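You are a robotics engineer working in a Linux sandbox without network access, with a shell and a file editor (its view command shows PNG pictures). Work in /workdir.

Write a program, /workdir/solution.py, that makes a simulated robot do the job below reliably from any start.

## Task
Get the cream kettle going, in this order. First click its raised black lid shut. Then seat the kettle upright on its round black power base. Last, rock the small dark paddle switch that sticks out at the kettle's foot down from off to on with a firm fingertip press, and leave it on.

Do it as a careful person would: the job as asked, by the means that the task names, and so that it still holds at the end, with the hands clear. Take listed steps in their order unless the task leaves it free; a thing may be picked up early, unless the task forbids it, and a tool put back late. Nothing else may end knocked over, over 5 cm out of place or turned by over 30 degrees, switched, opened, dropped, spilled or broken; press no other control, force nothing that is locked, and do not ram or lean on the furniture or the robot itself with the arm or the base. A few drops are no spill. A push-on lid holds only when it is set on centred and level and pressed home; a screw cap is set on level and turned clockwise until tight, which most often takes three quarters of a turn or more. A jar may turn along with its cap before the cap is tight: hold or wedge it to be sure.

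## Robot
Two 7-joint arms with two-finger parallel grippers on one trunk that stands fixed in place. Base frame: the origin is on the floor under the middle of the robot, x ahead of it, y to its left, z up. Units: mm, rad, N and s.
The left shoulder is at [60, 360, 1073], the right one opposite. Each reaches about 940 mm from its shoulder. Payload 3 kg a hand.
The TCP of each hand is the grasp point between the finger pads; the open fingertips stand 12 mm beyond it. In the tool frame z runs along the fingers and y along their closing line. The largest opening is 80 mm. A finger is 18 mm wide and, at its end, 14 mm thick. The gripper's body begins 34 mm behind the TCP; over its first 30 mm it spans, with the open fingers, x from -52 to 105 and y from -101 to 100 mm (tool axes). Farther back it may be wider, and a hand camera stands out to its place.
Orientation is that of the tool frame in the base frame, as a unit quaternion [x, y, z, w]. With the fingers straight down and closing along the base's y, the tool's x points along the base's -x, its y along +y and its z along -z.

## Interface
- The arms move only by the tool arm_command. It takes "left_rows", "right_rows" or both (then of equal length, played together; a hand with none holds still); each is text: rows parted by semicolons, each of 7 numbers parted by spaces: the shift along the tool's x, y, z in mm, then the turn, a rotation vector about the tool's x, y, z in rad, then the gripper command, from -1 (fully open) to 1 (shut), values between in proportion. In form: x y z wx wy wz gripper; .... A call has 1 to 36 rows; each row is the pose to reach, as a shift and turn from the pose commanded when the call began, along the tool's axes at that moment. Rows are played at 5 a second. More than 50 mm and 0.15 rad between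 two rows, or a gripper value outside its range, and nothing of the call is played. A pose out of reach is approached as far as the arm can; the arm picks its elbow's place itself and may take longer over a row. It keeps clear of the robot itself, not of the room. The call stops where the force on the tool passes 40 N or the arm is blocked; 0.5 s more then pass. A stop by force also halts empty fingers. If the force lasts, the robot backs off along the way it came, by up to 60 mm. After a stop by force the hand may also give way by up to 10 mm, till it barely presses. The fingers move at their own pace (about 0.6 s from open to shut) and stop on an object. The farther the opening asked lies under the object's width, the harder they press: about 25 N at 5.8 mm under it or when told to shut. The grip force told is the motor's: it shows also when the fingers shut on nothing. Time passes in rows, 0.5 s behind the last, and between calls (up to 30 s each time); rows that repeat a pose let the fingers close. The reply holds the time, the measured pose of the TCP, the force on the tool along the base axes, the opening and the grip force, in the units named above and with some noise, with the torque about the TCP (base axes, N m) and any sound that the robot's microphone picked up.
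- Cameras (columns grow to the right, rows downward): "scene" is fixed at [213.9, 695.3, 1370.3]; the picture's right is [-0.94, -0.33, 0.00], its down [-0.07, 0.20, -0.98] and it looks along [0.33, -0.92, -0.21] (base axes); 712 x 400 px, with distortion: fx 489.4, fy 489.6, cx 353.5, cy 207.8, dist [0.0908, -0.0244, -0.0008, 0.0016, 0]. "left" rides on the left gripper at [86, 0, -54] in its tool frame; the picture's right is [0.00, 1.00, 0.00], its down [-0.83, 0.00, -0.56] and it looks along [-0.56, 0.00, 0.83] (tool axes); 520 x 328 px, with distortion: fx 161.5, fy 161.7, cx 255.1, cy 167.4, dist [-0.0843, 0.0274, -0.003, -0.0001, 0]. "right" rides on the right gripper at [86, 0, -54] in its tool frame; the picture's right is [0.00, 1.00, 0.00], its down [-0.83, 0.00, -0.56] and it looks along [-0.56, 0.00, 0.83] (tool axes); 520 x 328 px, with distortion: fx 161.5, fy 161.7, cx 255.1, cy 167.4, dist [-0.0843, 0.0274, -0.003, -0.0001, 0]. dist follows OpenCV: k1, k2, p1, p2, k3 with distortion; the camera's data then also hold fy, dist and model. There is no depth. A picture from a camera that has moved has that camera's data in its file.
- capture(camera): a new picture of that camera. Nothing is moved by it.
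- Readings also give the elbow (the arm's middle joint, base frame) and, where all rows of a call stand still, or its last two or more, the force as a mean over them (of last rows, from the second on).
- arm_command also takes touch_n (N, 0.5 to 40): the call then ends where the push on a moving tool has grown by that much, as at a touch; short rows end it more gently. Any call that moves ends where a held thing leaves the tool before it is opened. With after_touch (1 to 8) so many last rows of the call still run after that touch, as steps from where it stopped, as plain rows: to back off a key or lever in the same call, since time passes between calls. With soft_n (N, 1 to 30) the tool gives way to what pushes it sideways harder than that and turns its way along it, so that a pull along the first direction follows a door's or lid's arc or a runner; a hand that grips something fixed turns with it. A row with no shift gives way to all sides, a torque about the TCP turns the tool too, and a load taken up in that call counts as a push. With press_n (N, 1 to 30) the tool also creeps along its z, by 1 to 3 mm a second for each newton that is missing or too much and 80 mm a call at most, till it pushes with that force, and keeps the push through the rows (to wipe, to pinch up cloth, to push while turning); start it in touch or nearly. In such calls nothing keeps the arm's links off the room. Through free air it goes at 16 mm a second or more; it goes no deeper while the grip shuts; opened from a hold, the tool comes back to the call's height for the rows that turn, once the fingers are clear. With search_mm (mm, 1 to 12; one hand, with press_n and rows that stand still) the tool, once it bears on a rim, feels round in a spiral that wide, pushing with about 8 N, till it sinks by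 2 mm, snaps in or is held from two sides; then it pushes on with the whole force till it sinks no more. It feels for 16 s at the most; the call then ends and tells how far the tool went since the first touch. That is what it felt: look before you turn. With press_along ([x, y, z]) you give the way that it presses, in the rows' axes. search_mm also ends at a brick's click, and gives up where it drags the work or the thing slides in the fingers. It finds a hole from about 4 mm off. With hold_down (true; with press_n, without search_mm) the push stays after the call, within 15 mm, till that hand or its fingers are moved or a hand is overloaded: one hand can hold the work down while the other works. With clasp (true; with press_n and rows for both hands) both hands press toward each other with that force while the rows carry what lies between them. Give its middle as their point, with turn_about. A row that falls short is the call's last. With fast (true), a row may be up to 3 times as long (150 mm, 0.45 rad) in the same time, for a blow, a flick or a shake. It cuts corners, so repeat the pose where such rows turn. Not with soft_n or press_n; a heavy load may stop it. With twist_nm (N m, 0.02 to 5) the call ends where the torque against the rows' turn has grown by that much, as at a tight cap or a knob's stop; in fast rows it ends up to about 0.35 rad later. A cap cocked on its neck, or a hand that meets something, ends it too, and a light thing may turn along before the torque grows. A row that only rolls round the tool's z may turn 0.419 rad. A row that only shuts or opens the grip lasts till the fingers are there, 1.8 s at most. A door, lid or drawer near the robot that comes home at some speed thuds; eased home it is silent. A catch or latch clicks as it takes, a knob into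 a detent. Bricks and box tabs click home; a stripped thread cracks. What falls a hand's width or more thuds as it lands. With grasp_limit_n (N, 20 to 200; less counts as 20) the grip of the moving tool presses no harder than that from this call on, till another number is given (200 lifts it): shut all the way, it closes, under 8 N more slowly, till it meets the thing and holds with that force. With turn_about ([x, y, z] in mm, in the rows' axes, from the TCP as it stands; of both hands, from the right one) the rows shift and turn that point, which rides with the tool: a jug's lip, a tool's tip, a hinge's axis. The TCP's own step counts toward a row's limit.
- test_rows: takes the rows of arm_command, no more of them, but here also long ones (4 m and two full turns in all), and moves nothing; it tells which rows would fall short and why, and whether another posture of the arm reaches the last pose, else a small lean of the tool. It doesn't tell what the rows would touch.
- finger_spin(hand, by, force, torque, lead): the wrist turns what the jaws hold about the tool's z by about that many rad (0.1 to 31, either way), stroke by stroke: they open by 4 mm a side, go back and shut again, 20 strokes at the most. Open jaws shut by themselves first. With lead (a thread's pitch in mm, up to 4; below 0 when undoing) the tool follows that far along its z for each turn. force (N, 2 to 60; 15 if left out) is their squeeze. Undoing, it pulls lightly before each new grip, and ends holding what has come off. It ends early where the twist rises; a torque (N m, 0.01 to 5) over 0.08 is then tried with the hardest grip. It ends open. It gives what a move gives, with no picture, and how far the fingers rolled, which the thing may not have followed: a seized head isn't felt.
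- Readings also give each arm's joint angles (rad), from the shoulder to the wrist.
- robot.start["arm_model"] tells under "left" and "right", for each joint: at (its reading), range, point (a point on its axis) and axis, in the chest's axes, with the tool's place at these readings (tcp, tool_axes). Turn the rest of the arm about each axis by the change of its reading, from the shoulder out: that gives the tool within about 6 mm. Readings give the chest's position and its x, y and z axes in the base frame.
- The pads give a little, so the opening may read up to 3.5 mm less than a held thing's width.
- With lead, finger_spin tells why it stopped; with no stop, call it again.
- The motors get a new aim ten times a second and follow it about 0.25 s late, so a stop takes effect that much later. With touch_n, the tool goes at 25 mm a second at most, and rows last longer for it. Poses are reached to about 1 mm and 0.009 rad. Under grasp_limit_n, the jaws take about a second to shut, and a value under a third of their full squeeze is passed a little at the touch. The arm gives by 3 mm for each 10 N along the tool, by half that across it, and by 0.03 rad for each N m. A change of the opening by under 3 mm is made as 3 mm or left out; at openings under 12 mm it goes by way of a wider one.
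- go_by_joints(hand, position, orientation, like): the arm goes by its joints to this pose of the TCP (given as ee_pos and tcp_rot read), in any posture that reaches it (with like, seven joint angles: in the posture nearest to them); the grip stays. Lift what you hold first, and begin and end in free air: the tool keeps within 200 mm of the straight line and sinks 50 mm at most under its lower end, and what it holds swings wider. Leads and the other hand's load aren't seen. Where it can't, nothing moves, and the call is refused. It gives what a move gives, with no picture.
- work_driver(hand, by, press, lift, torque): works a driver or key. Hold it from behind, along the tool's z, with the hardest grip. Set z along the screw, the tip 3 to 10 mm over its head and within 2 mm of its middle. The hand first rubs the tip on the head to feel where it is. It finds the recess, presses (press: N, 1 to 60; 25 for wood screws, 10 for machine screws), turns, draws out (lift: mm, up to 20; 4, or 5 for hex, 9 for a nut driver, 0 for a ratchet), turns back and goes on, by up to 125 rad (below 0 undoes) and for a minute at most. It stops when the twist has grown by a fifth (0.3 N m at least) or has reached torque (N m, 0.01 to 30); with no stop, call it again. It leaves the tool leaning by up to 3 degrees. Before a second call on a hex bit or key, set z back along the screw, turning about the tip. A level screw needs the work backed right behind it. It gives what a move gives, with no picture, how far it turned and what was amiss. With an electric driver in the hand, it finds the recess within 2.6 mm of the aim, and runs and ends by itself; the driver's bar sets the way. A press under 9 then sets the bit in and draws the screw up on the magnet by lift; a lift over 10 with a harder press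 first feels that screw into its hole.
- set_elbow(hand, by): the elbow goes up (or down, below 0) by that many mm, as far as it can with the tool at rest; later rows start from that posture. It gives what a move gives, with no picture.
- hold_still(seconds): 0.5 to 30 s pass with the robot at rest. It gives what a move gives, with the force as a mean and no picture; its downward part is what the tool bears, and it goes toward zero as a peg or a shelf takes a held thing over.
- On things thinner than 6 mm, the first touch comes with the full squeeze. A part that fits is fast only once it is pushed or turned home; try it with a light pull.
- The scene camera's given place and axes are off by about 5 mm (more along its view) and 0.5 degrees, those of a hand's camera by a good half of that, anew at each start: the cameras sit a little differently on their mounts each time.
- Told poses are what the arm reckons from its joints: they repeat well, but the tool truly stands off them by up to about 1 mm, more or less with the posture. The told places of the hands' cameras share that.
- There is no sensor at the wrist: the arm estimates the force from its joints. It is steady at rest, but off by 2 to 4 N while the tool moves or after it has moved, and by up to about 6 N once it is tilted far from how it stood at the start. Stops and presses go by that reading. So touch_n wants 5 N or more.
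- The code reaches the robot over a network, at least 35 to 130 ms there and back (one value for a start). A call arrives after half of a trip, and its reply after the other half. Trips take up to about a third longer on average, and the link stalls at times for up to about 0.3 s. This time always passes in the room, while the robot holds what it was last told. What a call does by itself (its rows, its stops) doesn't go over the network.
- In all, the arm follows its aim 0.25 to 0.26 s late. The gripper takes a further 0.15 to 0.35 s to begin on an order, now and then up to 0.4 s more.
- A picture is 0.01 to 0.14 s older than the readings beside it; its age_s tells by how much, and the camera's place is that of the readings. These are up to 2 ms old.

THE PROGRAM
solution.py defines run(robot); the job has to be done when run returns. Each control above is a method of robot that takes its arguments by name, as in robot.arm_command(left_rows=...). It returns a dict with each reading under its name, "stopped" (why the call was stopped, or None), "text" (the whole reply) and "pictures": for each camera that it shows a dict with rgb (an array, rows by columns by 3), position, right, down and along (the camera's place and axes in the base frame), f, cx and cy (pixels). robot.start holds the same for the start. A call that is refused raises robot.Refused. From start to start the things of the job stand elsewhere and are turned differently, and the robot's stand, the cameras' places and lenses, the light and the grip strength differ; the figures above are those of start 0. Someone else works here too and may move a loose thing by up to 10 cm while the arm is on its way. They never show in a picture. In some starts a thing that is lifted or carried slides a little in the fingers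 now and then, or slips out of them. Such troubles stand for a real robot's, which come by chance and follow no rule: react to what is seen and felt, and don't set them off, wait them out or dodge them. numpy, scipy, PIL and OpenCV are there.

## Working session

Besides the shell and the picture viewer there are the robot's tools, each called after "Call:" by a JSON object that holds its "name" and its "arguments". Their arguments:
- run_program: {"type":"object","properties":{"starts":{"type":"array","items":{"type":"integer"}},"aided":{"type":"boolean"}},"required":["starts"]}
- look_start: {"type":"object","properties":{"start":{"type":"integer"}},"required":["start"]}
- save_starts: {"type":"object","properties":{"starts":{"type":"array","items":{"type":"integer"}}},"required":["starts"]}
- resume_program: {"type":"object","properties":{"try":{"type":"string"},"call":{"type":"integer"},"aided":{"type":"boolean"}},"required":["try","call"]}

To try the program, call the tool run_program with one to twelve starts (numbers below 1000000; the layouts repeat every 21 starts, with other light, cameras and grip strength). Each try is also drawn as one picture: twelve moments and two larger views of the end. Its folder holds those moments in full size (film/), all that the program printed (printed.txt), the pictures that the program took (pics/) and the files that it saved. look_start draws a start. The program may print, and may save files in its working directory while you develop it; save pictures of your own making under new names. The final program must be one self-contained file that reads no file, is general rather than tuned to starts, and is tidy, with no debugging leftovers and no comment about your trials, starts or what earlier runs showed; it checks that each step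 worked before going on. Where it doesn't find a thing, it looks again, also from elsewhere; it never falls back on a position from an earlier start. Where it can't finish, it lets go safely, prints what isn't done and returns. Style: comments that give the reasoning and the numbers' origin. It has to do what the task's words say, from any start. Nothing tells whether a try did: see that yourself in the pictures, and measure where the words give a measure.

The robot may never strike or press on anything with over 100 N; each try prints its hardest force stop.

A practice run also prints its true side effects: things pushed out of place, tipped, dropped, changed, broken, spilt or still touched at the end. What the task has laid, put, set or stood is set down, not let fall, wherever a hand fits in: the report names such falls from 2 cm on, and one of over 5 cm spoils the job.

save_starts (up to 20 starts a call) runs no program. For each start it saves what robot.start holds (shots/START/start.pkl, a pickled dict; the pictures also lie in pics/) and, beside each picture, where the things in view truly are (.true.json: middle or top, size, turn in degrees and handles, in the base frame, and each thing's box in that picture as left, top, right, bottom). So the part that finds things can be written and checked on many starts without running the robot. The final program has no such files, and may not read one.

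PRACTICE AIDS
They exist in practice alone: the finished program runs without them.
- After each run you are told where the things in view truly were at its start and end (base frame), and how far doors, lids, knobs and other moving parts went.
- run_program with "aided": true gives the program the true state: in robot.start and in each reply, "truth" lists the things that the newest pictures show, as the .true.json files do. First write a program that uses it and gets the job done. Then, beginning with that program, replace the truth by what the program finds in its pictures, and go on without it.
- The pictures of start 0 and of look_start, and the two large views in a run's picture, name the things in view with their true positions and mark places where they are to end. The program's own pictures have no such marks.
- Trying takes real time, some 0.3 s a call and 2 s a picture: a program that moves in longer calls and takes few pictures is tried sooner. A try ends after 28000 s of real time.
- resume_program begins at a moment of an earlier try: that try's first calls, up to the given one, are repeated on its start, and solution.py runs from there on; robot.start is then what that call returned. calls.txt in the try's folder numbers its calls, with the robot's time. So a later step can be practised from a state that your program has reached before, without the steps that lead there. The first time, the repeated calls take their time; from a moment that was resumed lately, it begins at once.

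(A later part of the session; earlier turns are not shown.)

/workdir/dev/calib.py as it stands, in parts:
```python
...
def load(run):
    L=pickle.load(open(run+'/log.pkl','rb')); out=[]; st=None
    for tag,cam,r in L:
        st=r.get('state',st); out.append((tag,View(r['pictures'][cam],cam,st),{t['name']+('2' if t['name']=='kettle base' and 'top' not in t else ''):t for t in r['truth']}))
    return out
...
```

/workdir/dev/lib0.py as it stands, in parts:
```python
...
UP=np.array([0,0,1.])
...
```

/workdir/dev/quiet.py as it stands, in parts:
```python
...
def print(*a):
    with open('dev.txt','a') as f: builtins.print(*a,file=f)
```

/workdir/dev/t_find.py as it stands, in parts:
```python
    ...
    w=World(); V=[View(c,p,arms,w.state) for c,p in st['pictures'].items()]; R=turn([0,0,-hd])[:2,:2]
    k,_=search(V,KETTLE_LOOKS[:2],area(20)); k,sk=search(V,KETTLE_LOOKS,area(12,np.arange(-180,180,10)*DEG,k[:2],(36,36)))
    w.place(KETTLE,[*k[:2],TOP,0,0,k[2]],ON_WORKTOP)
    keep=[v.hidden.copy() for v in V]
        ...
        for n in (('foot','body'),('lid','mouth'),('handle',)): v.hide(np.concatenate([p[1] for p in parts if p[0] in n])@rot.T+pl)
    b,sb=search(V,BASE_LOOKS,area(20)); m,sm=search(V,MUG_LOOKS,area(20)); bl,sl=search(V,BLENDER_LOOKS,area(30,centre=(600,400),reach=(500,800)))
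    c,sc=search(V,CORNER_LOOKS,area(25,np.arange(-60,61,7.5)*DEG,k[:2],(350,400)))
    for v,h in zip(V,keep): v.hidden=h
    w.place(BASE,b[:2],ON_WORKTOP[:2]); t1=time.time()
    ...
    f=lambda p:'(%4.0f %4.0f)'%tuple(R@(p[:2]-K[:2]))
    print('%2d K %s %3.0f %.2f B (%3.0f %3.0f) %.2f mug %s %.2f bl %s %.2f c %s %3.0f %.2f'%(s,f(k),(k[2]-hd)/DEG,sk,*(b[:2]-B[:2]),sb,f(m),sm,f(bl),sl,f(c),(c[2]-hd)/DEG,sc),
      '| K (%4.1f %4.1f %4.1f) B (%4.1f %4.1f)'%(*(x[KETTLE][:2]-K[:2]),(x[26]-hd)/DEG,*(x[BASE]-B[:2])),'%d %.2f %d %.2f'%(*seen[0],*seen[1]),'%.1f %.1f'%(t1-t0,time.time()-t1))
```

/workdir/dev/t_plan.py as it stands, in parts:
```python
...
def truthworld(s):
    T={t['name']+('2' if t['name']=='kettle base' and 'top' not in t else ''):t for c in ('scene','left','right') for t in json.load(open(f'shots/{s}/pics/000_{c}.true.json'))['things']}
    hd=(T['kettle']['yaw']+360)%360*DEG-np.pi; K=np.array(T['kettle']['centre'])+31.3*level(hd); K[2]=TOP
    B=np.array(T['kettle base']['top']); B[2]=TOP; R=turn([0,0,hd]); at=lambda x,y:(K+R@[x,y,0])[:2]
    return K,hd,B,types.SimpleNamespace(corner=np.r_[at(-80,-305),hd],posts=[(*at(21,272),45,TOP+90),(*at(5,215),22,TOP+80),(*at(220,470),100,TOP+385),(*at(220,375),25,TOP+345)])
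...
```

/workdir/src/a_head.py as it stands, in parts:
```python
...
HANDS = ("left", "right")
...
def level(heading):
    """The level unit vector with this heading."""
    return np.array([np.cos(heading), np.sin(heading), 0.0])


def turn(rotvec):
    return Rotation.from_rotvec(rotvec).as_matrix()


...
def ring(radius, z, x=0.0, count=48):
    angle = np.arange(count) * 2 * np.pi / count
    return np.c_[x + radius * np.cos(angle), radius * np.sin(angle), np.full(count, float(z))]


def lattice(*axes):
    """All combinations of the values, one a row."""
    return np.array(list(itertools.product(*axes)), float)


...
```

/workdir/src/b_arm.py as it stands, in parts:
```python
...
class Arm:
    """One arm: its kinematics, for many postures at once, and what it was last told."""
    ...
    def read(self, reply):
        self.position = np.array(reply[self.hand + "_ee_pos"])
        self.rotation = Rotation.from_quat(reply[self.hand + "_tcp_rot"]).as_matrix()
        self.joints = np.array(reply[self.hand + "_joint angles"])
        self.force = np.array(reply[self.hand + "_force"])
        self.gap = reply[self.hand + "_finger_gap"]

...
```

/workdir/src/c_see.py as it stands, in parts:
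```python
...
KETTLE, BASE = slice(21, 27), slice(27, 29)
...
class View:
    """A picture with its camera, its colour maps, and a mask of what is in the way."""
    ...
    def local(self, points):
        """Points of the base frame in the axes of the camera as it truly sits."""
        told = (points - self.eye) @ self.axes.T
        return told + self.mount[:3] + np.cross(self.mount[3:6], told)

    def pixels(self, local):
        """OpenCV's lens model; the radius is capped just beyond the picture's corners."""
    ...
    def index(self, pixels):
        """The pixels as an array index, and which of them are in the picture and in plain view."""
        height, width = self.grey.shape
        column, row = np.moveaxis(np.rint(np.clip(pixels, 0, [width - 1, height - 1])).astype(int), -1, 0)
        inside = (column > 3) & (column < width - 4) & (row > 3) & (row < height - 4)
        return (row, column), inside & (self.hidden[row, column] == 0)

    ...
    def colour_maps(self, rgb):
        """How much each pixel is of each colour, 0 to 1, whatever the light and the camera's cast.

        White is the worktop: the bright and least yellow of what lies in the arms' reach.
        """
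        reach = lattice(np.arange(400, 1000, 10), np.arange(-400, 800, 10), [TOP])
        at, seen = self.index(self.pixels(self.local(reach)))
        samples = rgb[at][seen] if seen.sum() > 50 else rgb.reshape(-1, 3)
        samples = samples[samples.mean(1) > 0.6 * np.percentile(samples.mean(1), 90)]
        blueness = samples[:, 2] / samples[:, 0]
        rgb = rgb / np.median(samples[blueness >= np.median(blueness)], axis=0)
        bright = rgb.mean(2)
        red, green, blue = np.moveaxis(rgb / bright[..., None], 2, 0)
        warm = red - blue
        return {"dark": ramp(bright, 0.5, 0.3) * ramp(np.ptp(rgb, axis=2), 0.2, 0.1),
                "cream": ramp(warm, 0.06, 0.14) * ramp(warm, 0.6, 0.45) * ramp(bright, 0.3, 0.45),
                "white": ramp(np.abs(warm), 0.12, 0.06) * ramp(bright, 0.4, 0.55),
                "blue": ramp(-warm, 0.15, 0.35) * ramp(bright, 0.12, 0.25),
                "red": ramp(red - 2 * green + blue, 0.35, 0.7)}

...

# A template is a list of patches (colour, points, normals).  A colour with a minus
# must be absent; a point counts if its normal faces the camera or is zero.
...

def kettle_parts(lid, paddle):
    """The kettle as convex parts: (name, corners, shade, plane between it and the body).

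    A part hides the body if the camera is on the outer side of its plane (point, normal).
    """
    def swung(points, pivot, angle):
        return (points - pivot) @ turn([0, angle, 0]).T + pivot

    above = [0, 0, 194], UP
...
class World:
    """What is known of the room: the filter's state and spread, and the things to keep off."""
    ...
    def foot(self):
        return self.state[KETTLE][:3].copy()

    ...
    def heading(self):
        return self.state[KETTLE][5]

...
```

View /workdir/m.png

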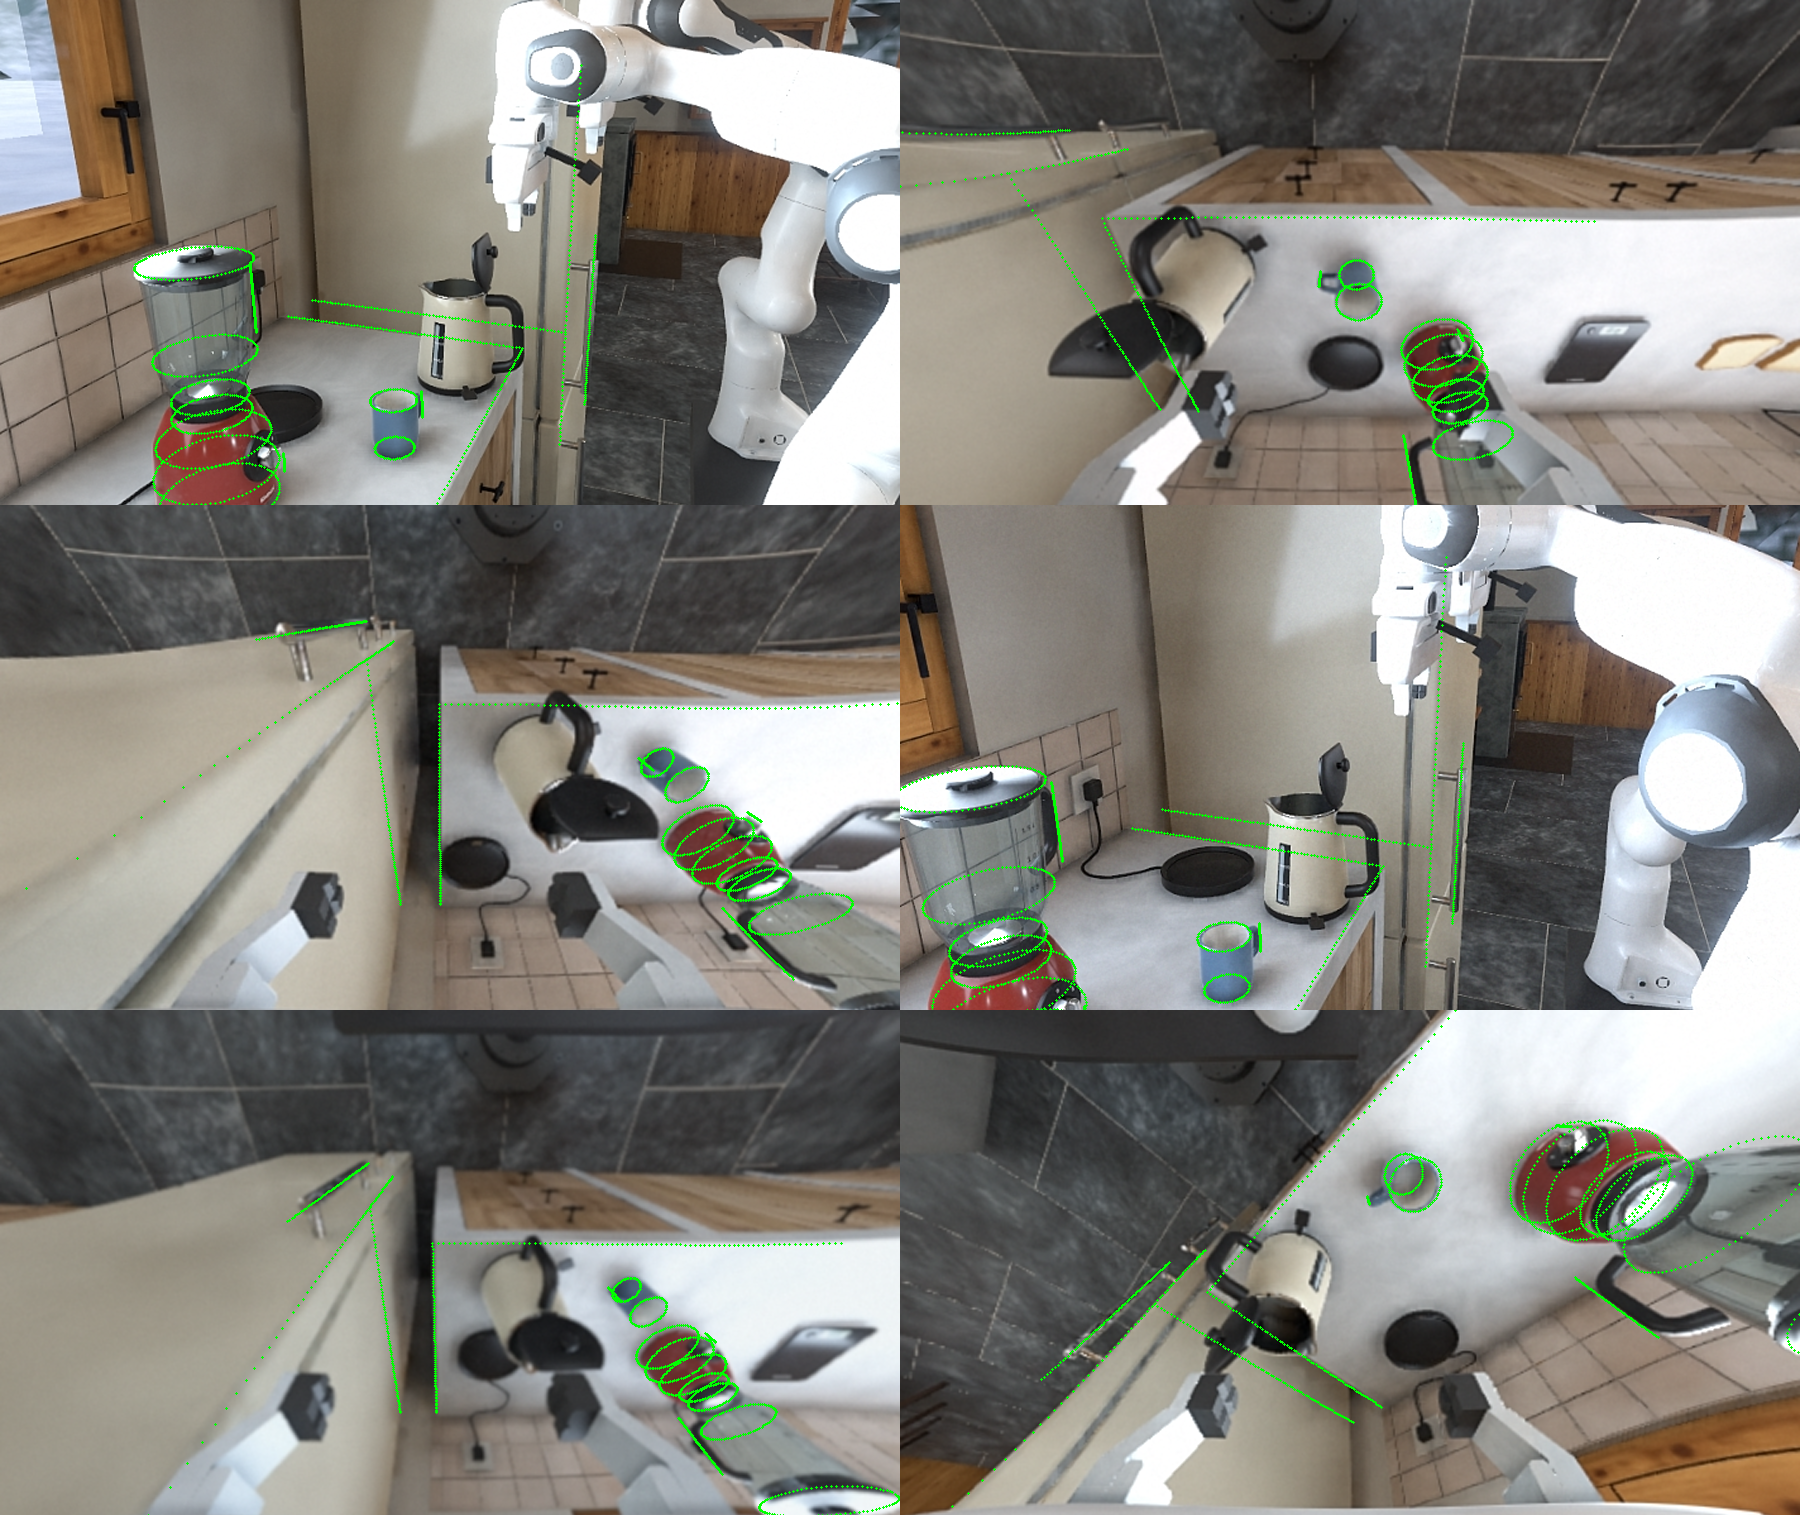

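```bash
cd /workdir && cat > dev/t_cue.py <<'E'
import sys,pickle,json,time,types
A=sys.argv[1:]; __name__='x'; exec(open('dev/t_plan.py').read()); exec(open('src/c_see.py').read())
T=[]
for s in map(int,A):
    st=pickle.load(open(f'shots/{s}/start.pkl','rb')); arms=[Arm(st,h) for h in HANDS]; w=World(); row=[]
    for c in ('scene','left','right'):
        v=View(c,st['pictures'][c],arms,w.state); im=np.zeros(v.grey.shape+(3,))+[0,90,0]
        for k,col in dict(dark=(0,0,0),cream=(255,220,80),white=(255,255,255),blue=(0,80,255),red=(255,0,0)).items(): im=im*(1-v.colours[k][...,None])+v.colours[k][...,None]*col
        im[v.hidden>0]=im[v.hidden>0]*.5+[100,0,100]
        row.append(cv2.resize(im.astype(np.uint8),(400,240),interpolation=cv2.INTER_AREA))
    row.append(cv2.resize(st['pictures']['right']['rgb'],(400,240))); T.append(np.hstack(row))
cv2.imwrite('m.png',np.vstack(T)[...,::-1])
E
python3 dev/t_cue.py 10 21 24 20 27
```

```text
(no output)
```

View /workdir/m.png

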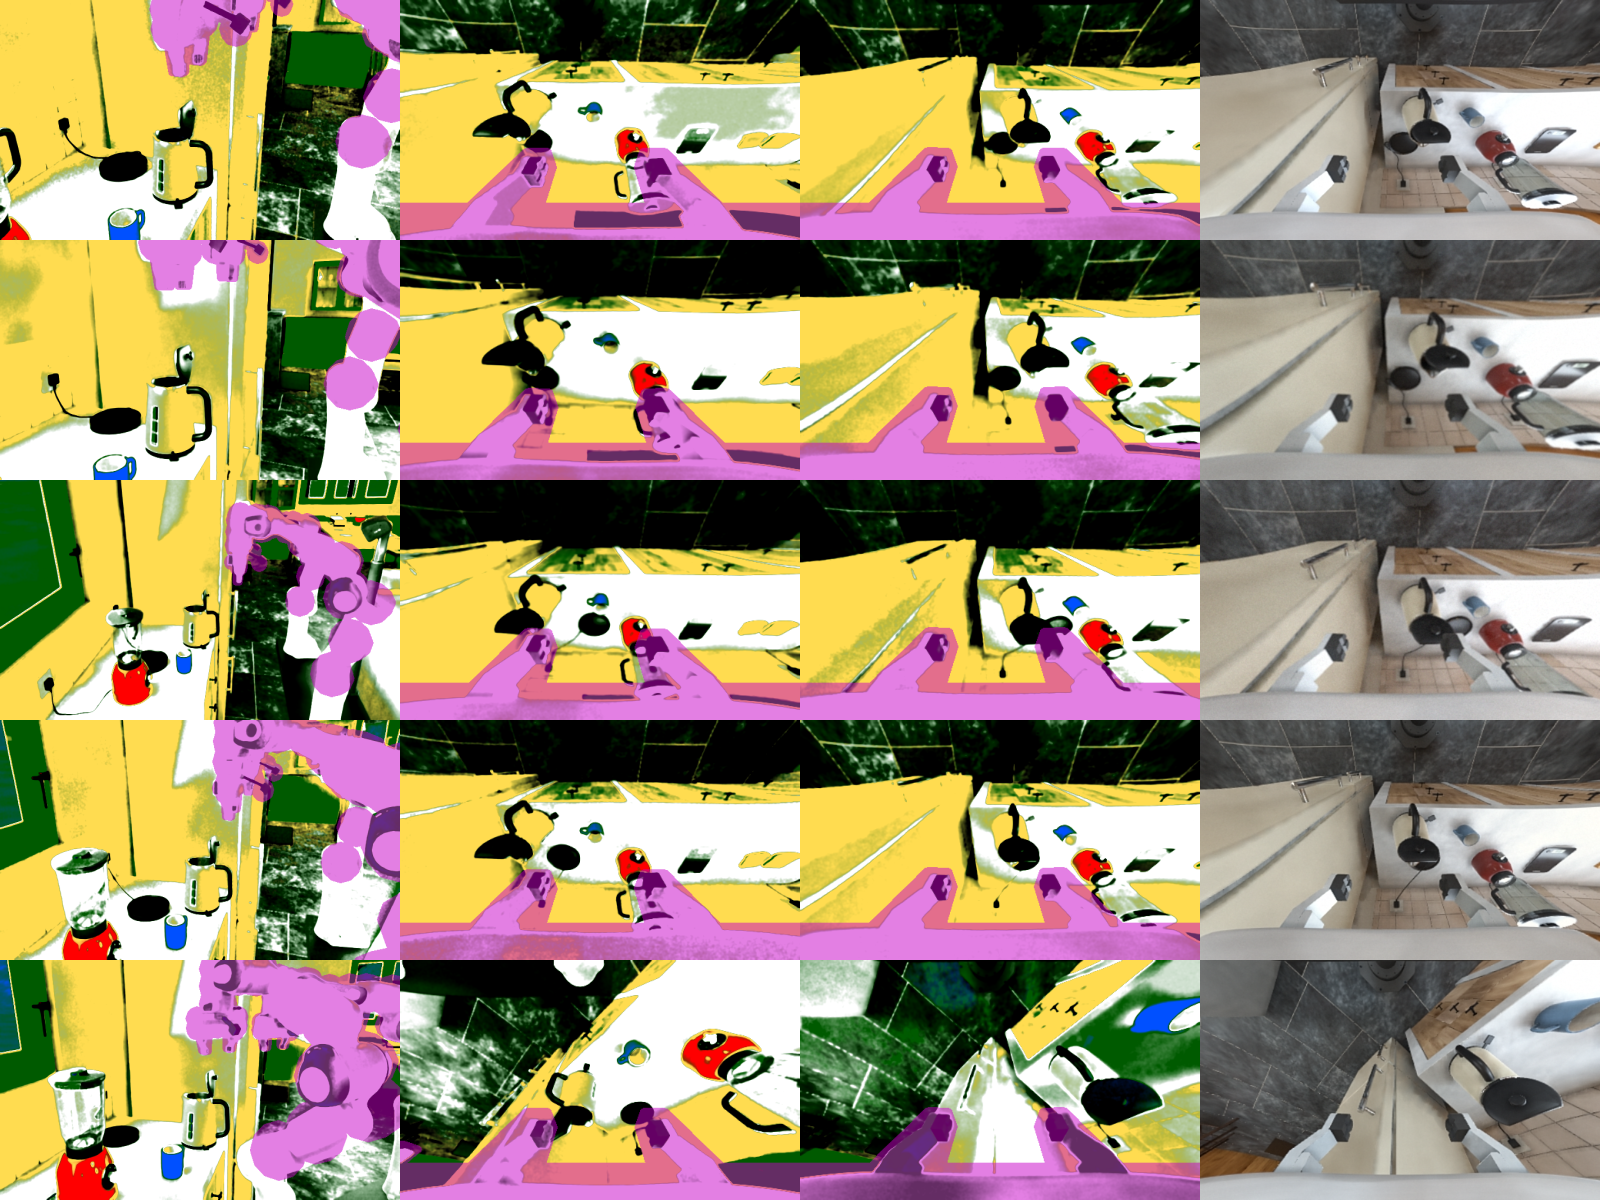

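```bash
cd /workdir && python3 - <<'E'
s=open('src/c_see.py').read()
a=s.index('# A template is a list'); b=s.index('def kettle_parts')
s=s[:a]+'''# A template is a list of patches (colour, points, normals, cosines).  A colour with a minus
# must be absent.  A point counts if its normal's cosine to the camera lies between the cosines.

def spots(colour, *points):
    points = np.concatenate(points).astype(float)
    return colour, points, np.zeros_like(points), (-1, 1)


def wall(colour, *circles, cosines=(0, 1)):
    """Circles (radius, z) about the thing's axis, where they face the camera."""
    points = np.concatenate([ring(radius, z, count=24) for radius, z in circles])
    return colour, points, points * [1, 1, 0] / np.hypot(*points[:, :2].T)[:, None], cosines


def flanks(colour, *circles):
    """Circles a little wider than the thing, where they show beside it."""
    return wall(colour, *circles, cosines=(-0.2, 0.2))


def handle_line(y):
    return np.c_[HANDLE[1:-1, 0], np.full(len(HANDLE) - 2, y), HANDLE[1:-1, 1]]


# For each thing: the patches that look alike from all sides, and those that tell its heading.
LOOKS = {
    "kettle": ([wall("cream", (76, 35), (73, 75), (69, 120), (64, 165)),
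                spots("dark", ring(35, 200, count=8), [(0, 0, 200)])],
               [spots("dark", handle_line(0), [112 * level(PADDLE_BEARING) + 22 * UP]),
                spots("-dark", handle_line(26), handle_line(-26), ring(125, 0, count=12))]),
    "base": ([spots("dark", ring(78, 18, count=24), ring(45, 16, count=12), [(0, 0, 16)]),
              spots("white", ring(112, 10, count=32))], []),
    "mug": ([wall("blue", (34, 15), (36, 40), (36, 70)), wall("-blue", (46, 0)),
             flanks("-blue", (48, 20), (48, 45), (48, 70))],
            [spots("blue", lattice((-52, -62), [0], (30, 50, 70)))]),
    "blender": ([wall("red", (80, 15), (80, 55), (72, 100), (58, 125)), wall("-red", (98, 0), (55, 160)),
                 flanks("-red", (98, 15), (98, 55), (90, 100), (72, 135))],
                [spots("dark", lattice([-108], [0], range(235, 331, 12)))])}
# The worktop's right front corner, x to the wall.  Its white front face shows 25 mm before the edge.
CORNER_LOOKS = [spots("white", lattice([0], range(25, 700, 40), [0])),
                spots("-white", lattice([-60], range(25, 700, 40), [0])),
                spots("white", lattice(range(10, 250, 30), (15, 40), [0])),
                spots("-white", lattice(range(10, 400, 60), (-20, -60, -110, -170), [0]))]
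# Posts (x, radius, bottom, top) that cover a thing; its handle points along -x.
POSTS = {"kettle": [(0, 79, 0, 45), (0, 75, 0, 100), (0, 70, 0, 205), (KNOB_X, 12, 0, KNOB_TOP),
                    (-80, 13, 25, 192), (-102, 13, 25, 192), (-124, 13, 35, 180)],
         "mug": [(0, 39, 0, 89), (-55, 17, 0, 80)],
         "blender": [(0, 88, 0, 105), (0, 74, 0, 385), (-100, 20, 205, 355)]}


def posts_of(thing, foot, heading):
    """The thing's posts as (x, y, radius, bottom, top) in the base frame."""
    return [(*(foot + x * level(heading))[:2], radius, foot[2] + bottom, foot[2] + top)
            for x, radius, bottom, top in POSTS[thing]]


def likeness(views, template, places, z=TOP):
    """How well the template fits at each place (x, y, heading): up to 1 for each view."""
    spin = turn(np.outer(places[:, 2], UP)).transpose(0, 2, 1)
    origin = np.c_[places[:, :2], np.full(len(places), z)][:, None]
    scores = np.ones((len(views), len(places)))
    for colour, points, normals, (least, most) in template:
        points, normals = origin + points @ spin, normals @ spin
        for view, score in zip(views, scores):
            at, seen = view.index(view.pixels(view.local(points)))
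            cosine = ((view.eye - points) * normals).sum(-1) / np.linalg.norm(view.eye - points, axis=-1)
            seen &= (least <= cosine) & (cosine <= most)
            value = view.colours[colour.lstrip("-")][at]
            value = 1 - value if colour.startswith("-") else value
            # Two more points, worth 0.2 each, make a patch that is out of sight prove little.
            score *= ((value * seen).sum(1) + 2 * 0.2) / (seen.sum(1) + 2)
    return scores.sum(0)


def search(views, template, places, z=TOP):
    """The best of the places, refined to about 2 mm and 1 degree, and its likeness."""
    near, turns = np.arange(-2, 3), np.ptp(places[:, 2]) > 0
    for scale in (4, 2, 1):
        best = places[likeness(views, template, places, z).argmax()]
        places = best + scale * lattice(2 * near, 2 * near, near * DEG if turns else [0])
    scores = likeness(views, template, places, z)
    return places[scores.argmax()], scores.max()


def find(views, thing, z=TOP):
    """Searches all the worktop near the arms for the thing: its (x, y, heading) and likeness."""
    round_part, telltale = LOOKS[thing]
    place, score = search(views, round_part, lattice(range(300, 1150, 22), range(-450, 950, 22), [0]), z)
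    if telltale:
        near = place + lattice((-14, 0, 14), (-14, 0, 14), np.arange(-180, 180, 10) * DEG)
        turned, _ = search(views, round_part + telltale, near, z)
        place[2] = turned[2]
    return place, score


'''+s[b:]
open('src/c_see.py','w').write(s)
s=open('dev/t_find.py').read()
a=s.index("    k,_=search"); b=s.index("    w.place(KETTLE")
s=s[:a]+"    k,sk=find(V,'kettle')\n"+s[b:]
a=s.index("    b,sb=search"); b=s.index("    for v,h in zip")
s=s[:a]+"""    b,sb=find(V,'base'); m,sm=find(V,'mug'); bl,sl=find(V,'blender')
    c,sc=search(V,CORNER_LOOKS,np.r_[k[:2],0]+lattice(range(-400,201,25),range(-500,101,25),np.arange(-60,61,7.5)*DEG))
"""+s[b:]
s=s.replace("mug %s %.2f bl %s %.2f","mug %s %3.0f %.2f bl %s %3.0f %.2f").replace("f(m),sm,f(bl),sl","f(m),(m[2]-hd)/DEG,sm,f(bl),(bl[2]-hd)/DEG,sl").replace("'| K (%4.1f %4.1f %4.1f) B (%4.1f %4.1f)'%(*(x[KETTLE][:2]-K[:2]),(x[26]-hd)/DEG,*(x[BASE]-B[:2])),'%d %.2f %d %.2f'%(*seen[0],*seen[1]),'%.1f %.1f'%(t1-t0,time.time()-t1)","'%.2f %.2f'%(seen[0][1],seen[1][1])")
open('dev/t_find.py','w').write(s)
E
export OMP_NUM_THREADS=1; (python3 dev/t_find.py $(seq 0 19) > /tmp/a.txt 2>&1 &  python3 dev/t_find.py $(seq 20 39) > /tmp/b.txt 2>&1; wait); cat /tmp/a.txt /tmp/b.txt
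```

```text
 0 K (  -2    2)   0 1.76 B ( -7   0) 1.70 mug (  24  266)  57 0.95 bl ( 232  468)  83 1.00 c (-116 -167)  -4 1.32 0.93 0.88
 1 K (   4    0)  -2 1.79 B (  5  -5) 2.48 mug (  24  272)  68 0.78 bl ( 240  484)  82 0.94 c ( -73   84)   1 0.99 0.93 0.96
 2 K (  -0   -4)  -2 1.82 B ( -5 -10) 1.60 mug (  24  268)  74 1.56 bl ( 224  476)  89 1.46 c ( -19 -183)   7 0.92 0.90 0.99
 3 K ( -10    2)  -2 1.55 B ( -4   9) 1.94 mug (  28  274)  71 1.46 bl ( 232  480)  81 1.65 c ( -28 -192)   7 1.09 0.92 0.76
 4 K (  -0  -14)  -5 1.75 B (  0  -2) 2.34 mug (  24  266)  72 0.75 bl ( 232  480)  86 0.98 c ( -25 -185)   7 0.90 0.93 0.96
 5 K ( -10   -6)  -2 1.59 B ( -5  11) 1.72 mug (  26  270)  76 1.44 bl ( 230  476)  86 1.47 c ( -31 -108)   7 0.88 0.92 0.94
 6 K (  -3   -6)   1 1.16 B (-20  -8) 1.08 mug (  22  269)  68 0.99 bl ( 225  479)  87 0.73 c (  35 -221)  17 0.64 0.86 0.73
 7 K ( -16    2) -10 1.56 B ( -4   4) 2.21 mug (  22  274)  75 1.45 bl ( 232  472)  78 1.51 c (  26 -196)  13 0.88 0.93 0.98
 8 K (  -0  -12)  -1 1.53 B (-22   3) 1.22 mug (  22  254) -46 1.04 bl ( 246  458)  83 1.21 c ( -77 -185)  -1 0.96 0.91 0.98
 9 K (  -4   -6)  -2 1.75 B (-22  18) 1.41 mug (  26  270)  42 0.87 bl ( 228  484)  87 0.95 c ( 183  -89)  40 0.79 0.56 0.78
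10 K ( -18  -14)  -5 1.74 B ( -7   2) 1.55 mug (  18  266)  54 0.81 bl ( 232  464)  82 1.27 c ( -76    1)   2 0.96 0.93 0.87
11 K (  -0    2)  -3 1.68 B ( -5  -1) 1.67 mug (  24  268)  40 0.86 bl ( 232  486)  85 0.96 c ( -96   83)   0 0.93 0.89 0.98
12 K ( -14   -4)  -3 1.58 B ( -6   3) 1.86 mug (  20  270) -90 1.36 bl ( 222  474)  76 1.48 c ( -29 -189)   7 0.99 0.94 0.77
13 K (  -6    0)  -1 1.60 B ( -1  -4) 1.75 mug (  24  266)  34 0.88 bl ( 240  488)  87 1.05 c ( -33 -189)   7 0.85 0.92 0.95
14 K (  -0    2)  -2 1.79 B ( -5 -10) 2.52 mug (  20  276)  56 0.89 bl ( 232  474)  79 1.01 c (-100   65)   1 0.85 0.92 0.98
15 K (   2    2)   0 1.82 B (  4 -14) 2.19 mug (  24  260) -72 1.53 bl ( 232  488)  83 1.34 c ( -73   81)   0 1.08 0.93 0.97
16 K (   6    4)  -1 1.70 B (  5  -4) 2.21 mug (  28  270)  70 0.72 bl ( 234  480)  86 1.05 c ( -81 -183)   1 1.10 0.87 0.97
17 K (   8   -2)   3 1.36 B (-16  39) 1.34 mug (  16  280)  73 1.34 bl ( 238  490)  84 1.29 c ( -71   71)   0 1.11 0.91 0.94
18 K (   2    0)   0 1.54 B ( -1  -2) 1.80 mug (  28  270)  73 1.45 bl ( 232  476)  85 1.58 c ( -61 -171)   1 0.95 0.91 0.70
19 K (   4    4)   0 1.75 B ( -3   1) 1.82 mug (  22  270)  73 1.49 bl ( 240  472)  83 1.38 c ( -84   58)  -1 1.11 0.95 0.97
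20 K ( -16  -12)  -2 1.54 B (-10   2) 2.29 mug (  20  268) -69 1.30 bl ( 224  470)  79 1.67 c ( -24 -173)   7 0.94 0.94 0.99
21 K ( -14  -10)  -3 1.67 B (-13  10) 1.41 mug (  24  264)  62 0.72 bl ( 234  482)  85 0.98 c (-105 -175)  -2 1.07 0.92 0.89
22 K ( -10   -2)  -2 1.61 B (  1  -1) 2.26 mug (  26  270)  60 0.82 bl ( 234  478)  81 0.91 c ( -65 -183)   4 0.89 0.89 0.95
23 K (   2  -12)  -4 1.61 B ( -7 -10) 1.39 mug (  18  276)  65 1.32 bl ( 230  474)  85 1.37 c ( -33 -197)   6 1.19 0.82 0.76
24 K (  -6   -4)  -3 1.92 B ( -6  -3) 1.86 mug (  18  264) -80 1.46 bl ( 226  474)  80 1.47 c ( -79 -131)  -1 0.92 0.88 0.77
25 K (  -0    6)   0 1.71 B ( -6  -2) 1.93 mug (  26  266) -80 1.48 bl ( 234  460)  83 1.27 c ( -67 -183)   3 1.49 0.90 0.85
26 K (  -0   12)  -1 1.66 B (-19  11) 1.51 mug (  26  258)  69 0.78 bl ( 226  472)  90 1.06 c ( -92 -174)   0 0.87 0.91 0.91
27 K (   1   10)  -1 0.76 B (-14   6) 1.19 mug (  24  273) -98 1.54 bl ( 230  474)  86 1.10 c (  77 -185)  19 0.64 0.94 0.84
28 K (  -0    0)  -5 1.69 B ( -6  -4) 2.06 mug (  20  266)  72 1.31 bl ( 238  484)  84 1.29 c ( -29 -179)   7 1.01 0.93 0.99
29 K (  -0   -2)   3 1.78 B (-14  -5) 1.50 mug (  26  270)  10 0.42 bl ( 236  482)  86 1.03 c ( -75 -185)   1 1.13 0.85 0.97
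30 K (   2    2)  -1 1.53 B (-42 954) 1.31 mug (  18  268)  29 0.85 bl ( 222  478)  90 0.99 c ( -19 -185)   8 0.87 0.91 0.29
31 K ( -16    0)   0 1.48 B (  1  10) 1.74 mug (  24  274)  34 0.83 bl ( 236  492)  94 1.02 c ( -66   27)   0 0.82 0.88 0.90
32 K (  -2   -6)  -3 1.87 B (  3 -11) 1.88 mug (  26  272)  40 0.85 bl ( 232  488)  85 0.91 c ( -19 -187)   7 0.97 0.89 0.99
33 K (  -2   16)  -1 1.57 B ( -6   3) 1.89 mug (  20  266) -70 1.16 bl ( 228  470)  85 1.34 c (  -3 -198)   9 0.98 0.88 0.80
34 K (  -6   -4)   1 1.55 B (  7   0) 1.64 mug (  26  270)  70 1.49 bl ( 238  472)  79 1.51 c (   7 -196)  13 0.95 0.94 0.93
35 K ( -12   -8)  -6 1.60 B (  3  -4) 2.32 mug (  22  264)  71 1.53 bl ( 228  470)  81 1.43 c ( -86   75)   2 1.00 0.92 0.96
36 K (  -2   -2)  -1 1.79 B (  2  -8) 1.88 mug (  26  264)  68 0.81 bl ( 234  476)  90 1.08 c ( -95 -189)   0 1.04 0.88 0.99
37 K (  -2   -2)   0 1.71 B ( -5   6) 2.47 mug (  20  270)  67 0.76 bl ( 228  476)  87 1.07 c (-110 -173)  -1 0.98 0.92 0.99
38 K (   2   -6)  -2 1.81 B (  0 -15) 2.09 mug (  20  266)  71 1.37 bl ( 226  462)  86 1.32 c ( -78   65)   0 1.27 0.94 0.94
39 K (  -6   -2)  -5 1.78 B (  3  -8) 2.21 mug (  26  268)  68 0.92 bl ( 234  472)  85 1.07 c (-116 -173)  -4 0.92 0.92 0.92
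```

```bash
cd /workdir && python3 - <<'E'
s=open('src/c_see.py').read()
s=s.replace("""            cosine = ((view.eye - points) * normals).sum(-1) / np.linalg.norm(view.eye - points, axis=-1)
""","""            sight = (view.eye - points)[..., :2]
            cosine = (sight * normals[..., :2]).sum(-1) / np.linalg.norm(sight, axis=-1)
""").replace("A point counts if its normal's cosine to the camera lies between the cosines.","A point counts if, seen from above, its normal's cosine to the camera lies\n# between the cosines.")
a=s.index('    "mug": ([wall'); b=s.index('# Posts (x')
s=s[:a]+'''    "mug": ([wall("blue", (32, 18), (33, 40), (33, 68)), wall("-blue", (46, 0)),
             flanks("-blue", (47, 20), (47, 45), (47, 70))],
            [("blue", lattice((-55, -63), [0], (30, 42, 54, 66)), np.tile([1, 0, 0], (8, 1)), (-0.7, 0.7))]),
    "blender": ([wall("red", (70, 30), (70, 60), (62, 95), (50, 120)), wall("-red", (95, 0), (52, 155)),
                 flanks("-red", (95, 15), (95, 55), (87, 100), (68, 135))],
                [spots("dark", lattice([-108], [0], range(235, 331, 12)))])}
# The worktop's right front corner, x to the wall: white along its front edge, 30 mm thick,
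# and no more white under that edge or past its end.
CORNER_LOOKS = [spots("white", lattice([8], range(15, 700, 30), [-10])),
                spots("-white", lattice([-12], range(15, 700, 30), [-45])),
                spots("white", lattice((8, 40), range(15, 120, 20), [0])),
                spots("-white", lattice((8, 40), range(-15, -300, -30), [0]))]
'''+s[b:]
open('src/c_see.py','w').write(s)
E
sed -i "s/print('%2d K.*/print('%2d mug %s %3.0f %.2f bl %s %3.0f %.2f c %s %3.0f %.2f'%(s,f(m),(m[2]-hd)\/DEG,sm,f(bl),(bl[2]-hd)\/DEG,sl,f(c),(c[2]-hd)\/DEG,sc),/" dev/t_find.py
export OMP_NUM_THREADS=1; (python3 dev/t_find.py $(seq 0 19) > /tmp/a.txt 2>&1 &  python3 dev/t_find.py $(seq 20 39) > /tmp/b.txt 2>&1; wait); cat /tmp/a.txt /tmp/b.txt
```

```text
<string>:181: RuntimeWarning: invalid value encountered in divide
 0 mug (  22  266)  44 1.03 bl ( 222  466)  88 1.09 c (-102  -57)   1 1.09 0.93 0.88
 1 mug (  22  266)  13 0.86 bl ( 236  484)  86 1.02 c (-104   -8)   0 1.30 0.93 0.96
 2 mug (  24  266) 150 1.67 bl ( 226  466)  87 1.41 c (-102   46)   1 1.28 0.90 0.99
 3 mug (  26  276)  60 1.59 bl ( 234  474)  89 1.69 c (-106   35)   1 1.29 0.92 0.76
 4 mug (  16  272) 101 0.80 bl ( 228  480)  84 1.04 c ( -98  -39)   1 1.09 0.93 0.96
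 5 mug (  24  272)  52 1.52 bl ( 234  474)  82 1.48 c (-104   29)   1 1.21 0.92 0.94
 6 mug (  20  269)  77 0.94 bl ( 223  478)  85 0.70 c (-105  -48)   0 0.62 0.86 0.73
 7 mug (  22  274) 159 1.50 bl ( 226  472)  82 1.46 c ( -99   56)   1 1.13 0.93 0.98
 8 mug (  26  258)  62 1.22 bl ( 240  476)  94 1.22 c (-104    9)   0 1.03 0.91 0.98
 9 mug (  22  270)  31 0.96 bl ( 220  476)  87 0.96 c (-102   49)   1 1.16 0.56 0.78
10 mug (  20  266) -130 0.85 bl ( 230  458)  93 1.30 c (-107    8)   0 1.39 0.93 0.87
11 mug (  18  272) -140 0.89 bl ( 228  484)  85 1.05 c (-104   29)   1 1.25 0.89 0.98
12 mug (  18  268)  89 1.49 bl ( 228  466)  74 1.66 c (-110  -21)  -1 1.32 0.94 0.77
13 mug (  16  270) -149 0.93 bl ( 228  480)  89 1.10 c (-102   25)   1 1.33 0.92 0.95
14 mug (  20  272)  14 0.99 bl ( 218  466)  84 1.07 c ( -96   47)   2 1.17 0.92 0.98
15 mug (  22  264) -109 1.69 bl ( 228  472)  86 1.45 c ( -92   48)   1 1.24 0.93 0.97
16 mug (  24  274) 100 0.76 bl ( 222  476)  84 1.12 c ( -96    8)   0 0.91 0.87 0.97
17 mug (  16  280)  61 1.38 bl ( 220  480)  91 1.57 c (-101    4)   2 1.33 0.91 0.94
18 mug (  24  274)  61 1.58 bl ( 226  474)  88 1.60 c ( -94   29)   1 1.18 0.91 0.70
19 mug (  20  270)  71 1.58 bl ( 230  472)  83 1.38 c (-104    5)   0 1.51 0.95 0.97
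20 mug (  22  270)  74 1.34 bl ( 228  470)  82 1.62 c (-108    6)   0 1.11 0.94 0.99
21 mug (  20  268)  75 0.81 bl ( 232  486)  88 1.09 c (-110   -8)   0 1.08 0.92 0.89
22 mug (  24  270)  14 0.88 bl ( 216  470)  93 1.04 c (-122 -142)  -2 0.84 0.89 0.95
23 mug (  22  264) 149 1.47 bl ( 222  462)  85 1.52 c ( -98  -10)   0 1.43 0.82 0.76
24 mug (  18  264) 148 1.62 bl ( 230  478)  82 1.57 c (-102   31)   1 1.31 0.88 0.77
25 mug (  26  268) -122 1.57 bl ( 234  458)  86 1.37 c (-114 -181)  -2 1.12 0.90 0.85
26 mug (  22  264)  98 0.87 bl ( 224  468)  88 1.13 c (-104  -74)  -1 1.03 0.91 0.91
27 mug (  24  273)  83 1.58 bl ( 228  471)  92 1.04 c (-105  -14)  -1 0.82 0.94 0.84
28 mug (  18  270)  61 1.45 bl ( 236  484)  83 1.29 c ( -94   38)   2 1.11 0.93 0.99
29 mug (  24  262) -170 0.46 bl ( 234  482)  90 1.11 c (-100   77)   0 0.79 0.85 0.97
30 mug (  16  268)  11 0.95 bl ( 204  470)  92 1.06 c (-106   24)   1 1.27 0.91 0.29
31 mug (  22  272) -173 0.89 bl ( 234  482)  89 1.05 c ( -99   29)   1 1.17 0.88 0.90
32 mug (  24  270) -151 0.94 bl ( 224  476)  87 0.97 c ( -98   33)   1 1.16 0.89 0.99
33 mug (  20  268)  52 1.20 bl ( 220  468)  85 1.49 c (-100   37)   1 1.17 0.88 0.80
34 mug (  26  268)  82 1.61 bl ( 236  466)  85 1.63 c (-102   -2)  -1 1.46 0.94 0.93
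35 mug (  22  266)  76 1.67 bl ( 222  466)  79 1.49 c (-104    4)   0 1.47 0.92 0.96
36 mug (  22  268)  70 0.83 bl ( 232  474)  91 1.11 c ( -98  -29)   1 0.92 0.88 0.99
37 mug (  20  270)  70 0.78 bl ( 222  476)  85 1.06 c (-104  -40)   0 1.25 0.92 0.99
38 mug (  18  264) -99 1.47 bl ( 218  458)  84 1.36 c (-102    4)   1 1.47 0.94 0.94
39 mug (  22  270)  11 0.93 bl ( 238  460)  91 1.04 c ( -92   50)   2 1.09 0.92 0.92
```

```bash
cd /workdir && cat > dev/t_strip.py <<'E'
import sys,pickle,json,time,types
A=sys.argv[1:]; __name__='x'; exec(open('dev/t_plan.py').read()); exec(open('src/c_see.py').read())
ys=np.arange(-330,100,10.); rows=[]
for s in range(0,40,3):
    st=pickle.load(open(f'shots/{s}/start.pkl','rb')); arms=[Arm(st,h) for h in HANDS]; K,hd,B,tw=truthworld(s); w=World()
    for c in ('scene','left','right'):
        v=View(c,st['pictures'][c],arms,w.state)
        o=0
        for x,z in ((-95,-12),(-80,0)):
            at,ok=v.index(v.pixels(v.local(K+lattice([x],ys,[z])@turn([0,0,hd]).T))); o=o+v.colours['white'][at]/2
        print('%2d %5s'%(s,c),''.join(' ' if not k else str(int(min(a*10,9))) for a,k in zip(o,ok)))
print(' '*9+''.join('|' if y in(-180,0) else ' ' for y in ys))
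E
python3 dev/t_strip.py
```

```text
 0 scene 0000000000000055550023007755599555559999999
 0  left 0000000000000004889888756500040057899999999
 0 right 0000000000000009998988788887888755002100559
 3 scene 2211110000000000011200143333434568999999999
 3  left 0000000000000000010000000000000023455699999
 3 right 0000000000000000111111000000000000000479999
 6 scene 0000000000000044455245005559999999999999999
 6  left 0000000000000005840005977678840058999999999
 6 right 9998888755413219988889978778777571111222133
 9 scene 0000000000000000001432621210000233335555599
 9  left 0000000000000001111100001200000014469999999
 9 right 0000000000000003421000000000000011005500136
12 scene 0000000000000000013322220053334555555799999
12  left 0000000000000000000000000000000222248999999
12 right 0000000000000002210001000000000010009999999
15 scene 0000000000000000023200465558888978999999999
15  left 0000000000000004545442233332520014468999999
15 right 0000000000000005433223222321001240003000439
18 scene 0000000000000000001675555677888889999999999
18  left 0000000000000000223322112000000033346899999
18 right 0000000000000006645333332222343450004000059
21 scene 0000000000000002555555055555559997577999999
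21  left 0000000000000000454440000000100002358999999
21 right 0000000000000009988889898767876564003000499
24 scene 0000000000000000000000000144445555599999999
24  left 0000000000000000000000000000000000124899999
24 right 0000000000000001321111102212332210000999999
27 scene 2221000000100003311111340455569999998999999
27  left   00000000000000100000243376300589999999999
27 right 9999999999994325999999999999999862011111023
30 scene 0000000000000010013333220004333555555559999
30  left 0000000000000000113333221112000034467999999
30 right 0000000000000000322111111110111110000015999
33 scene 0000000000000013564443000444445556899999999
33  left 0000000000000000000000000000000001134467889
33 right 0000000000000003554322332111112222000059999
36 scene 0000000000002558955630015457757889999999999
36  left 0000000000000000000011113333000034457999999
36 right 0000000000000007888777788776665651000499999
39 scene 0000000000000000233333404555999999999999999
39  left 0000000000000002222432221000000012469999999
39 right 0000000000000003765554333332233332000025999
                        |                 |         
```

```bash
cd /workdir && cat > dev/t_strip.py <<'E'
import sys,pickle,json,time,types
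A=sys.argv[1:]; __name__='x'; exec(open('dev/t_plan.py').read()); exec(open('src/c_see.py').read().replace('return {"dark"','return {"b":bright,"w":warm,"dark"'))
ys=np.array([-290,-260,-230,-200,-170,-150,-130,-110,150,400.]); rows=[]
for s in (0,3,9,12,24,33,39):
    st=pickle.load(open(f'shots/{s}/start.pkl','rb')); arms=[Arm(st,h) for h in HANDS]; K,hd,B,tw=truthworld(s); w=World()
    for c in ('scene','left','right'):
        v=View(c,st['pictures'][c],arms,w.state)
        at,ok=v.index(v.pixels(v.local(K+lattice([-75],ys,[0])@turn([0,0,hd]).T)))
        print('%2d %5s'%(s,c),v.colours['b'][at],v.colours['w'][at])
E
python3 dev/t_strip.py
```

```text
 0 scene [0.87 0.88 0.67 0.22 0.25 0.36 0.81 0.68 1.08 0.75] [ 0.16  0.16  0.11 -0.03 -0.02  0.04  0.06  0.07 -0.02 -0.4 ]
 0  left [0.76 0.71 0.65 0.59 0.76 0.74 0.72 0.72 1.03 1.25] [0.19 0.18 0.18 0.2  0.08 0.07 0.07 0.09 0.   0.05]
 0 right [0.68 0.38 0.12 0.14 0.68 0.64 0.62 0.61 0.93 1.02] [ 0.18  0.21  0.18  0.11  0.05  0.07  0.07  0.09 -0.   -0.  ]
 3 scene [0.26 0.28 0.45 0.76 0.78 0.78 0.45 0.38 1.17 1.45] [ 0.    0.09  0.15  0.19  0.16  0.11  0.11  0.   -0.01 -0.02]
 3  left [0.59 0.56 0.52 0.49 0.52 0.54 0.53 0.51 0.81 1.03] [0.21 0.21 0.22 0.24 0.17 0.14 0.13 0.13 0.01 0.  ]
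 3 right [0.6  0.42 0.27 0.11 0.57 0.54 0.53 0.52 0.91 1.  ] [0.21 0.26 0.2  0.15 0.12 0.13 0.13 0.15 0.01 0.  ]
 9 scene [0.87 0.68 0.25 0.26 0.6  0.8  0.82 0.78 0.99 1.26] [ 0.18  0.13  0.01 -0.01  0.12  0.12  0.08  0.09 -0.04  0.03]
 9  left [0.62 0.59 0.53 0.47 0.6  0.58 0.57 0.49 0.87 1.11] [0.23 0.22 0.22 0.24 0.12 0.11 0.14 0.12 0.01 0.01]
 9 right [0.72 0.52 0.28 0.15 0.7  0.68 0.65 0.64 1.06 1.21] [0.19 0.21 0.11 0.06 0.09 0.11 0.13 0.14 0.01 0.04]
12 scene [0.34 0.22 0.24 0.37 0.76 0.82 0.8  0.76 1.1  1.39] [ 0.12 -0.01 -0.01  0.11  0.13  0.11  0.09  0.09 -0.01 -0.04]
12  left [0.59 0.56 0.51 0.45 0.56 0.54 0.5  0.12 0.81 1.03] [0.22 0.22 0.22 0.25 0.15 0.16 0.13 0.07 0.01 0.  ]
12 right [0.64 0.54 0.43 0.3  0.58 0.57 0.55 0.55 0.95 1.09] [ 0.19  0.2   0.21  0.14  0.12  0.13  0.14  0.16 -0.    0.02]
24 scene [0.73 0.72 0.7  0.68 0.65 0.62 0.61 0.63 1.   1.27] [ 0.2   0.21  0.21  0.19  0.16  0.17  0.18  0.2   0.01 -0.02]
24  left [0.58 0.55 0.5  0.45 0.52 0.52 0.51 0.5  0.79 1.  ] [0.21 0.22 0.23 0.26 0.18 0.15 0.17 0.16 0.01 0.  ]
24 right [0.59 0.49 0.35 0.23 0.58 0.56 0.54 0.54 0.93 1.01] [ 0.19  0.24  0.27  0.16  0.11  0.12  0.14  0.14 -0.01  0.01]
33 scene [0.87 0.86 0.85 0.83 0.84 0.82 0.81 0.6  1.15 1.16] [ 0.18  0.17  0.17  0.18  0.13  0.09  0.12  0.14 -0.01 -0.01]
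33  left [0.59 0.57 0.55 0.51 0.33 0.17 0.16 0.37 0.78 1.01] [0.21 0.21 0.23 0.23 0.09 0.   0.04 0.14 0.01 0.01]
33 right [0.68 0.56 0.37 0.19 0.62 0.59 0.57 0.56 0.97 1.  ] [ 0.18  0.21  0.14  0.15  0.11  0.11  0.13  0.14 -0.01 -0.  ]
39 scene [0.24 0.24 0.26 0.44 0.84 0.85 0.83 0.75 1.23 1.02] [ 0.04  0.02 -0.    0.11  0.07  0.08  0.08  0.08 -0.03 -0.  ]
39  left [0.57 0.54 0.5  0.46 0.57 0.55 0.54 0.25 0.8  1.01] [0.21 0.22 0.22 0.23 0.11 0.11 0.11 0.07 0.01 0.  ]
39 right [0.61 0.48 0.29 0.12 0.59 0.56 0.55 0.54 0.9  1.02] [ 0.2   0.21  0.19  0.13  0.09  0.1   0.1   0.11 -0.01  0.01]
```

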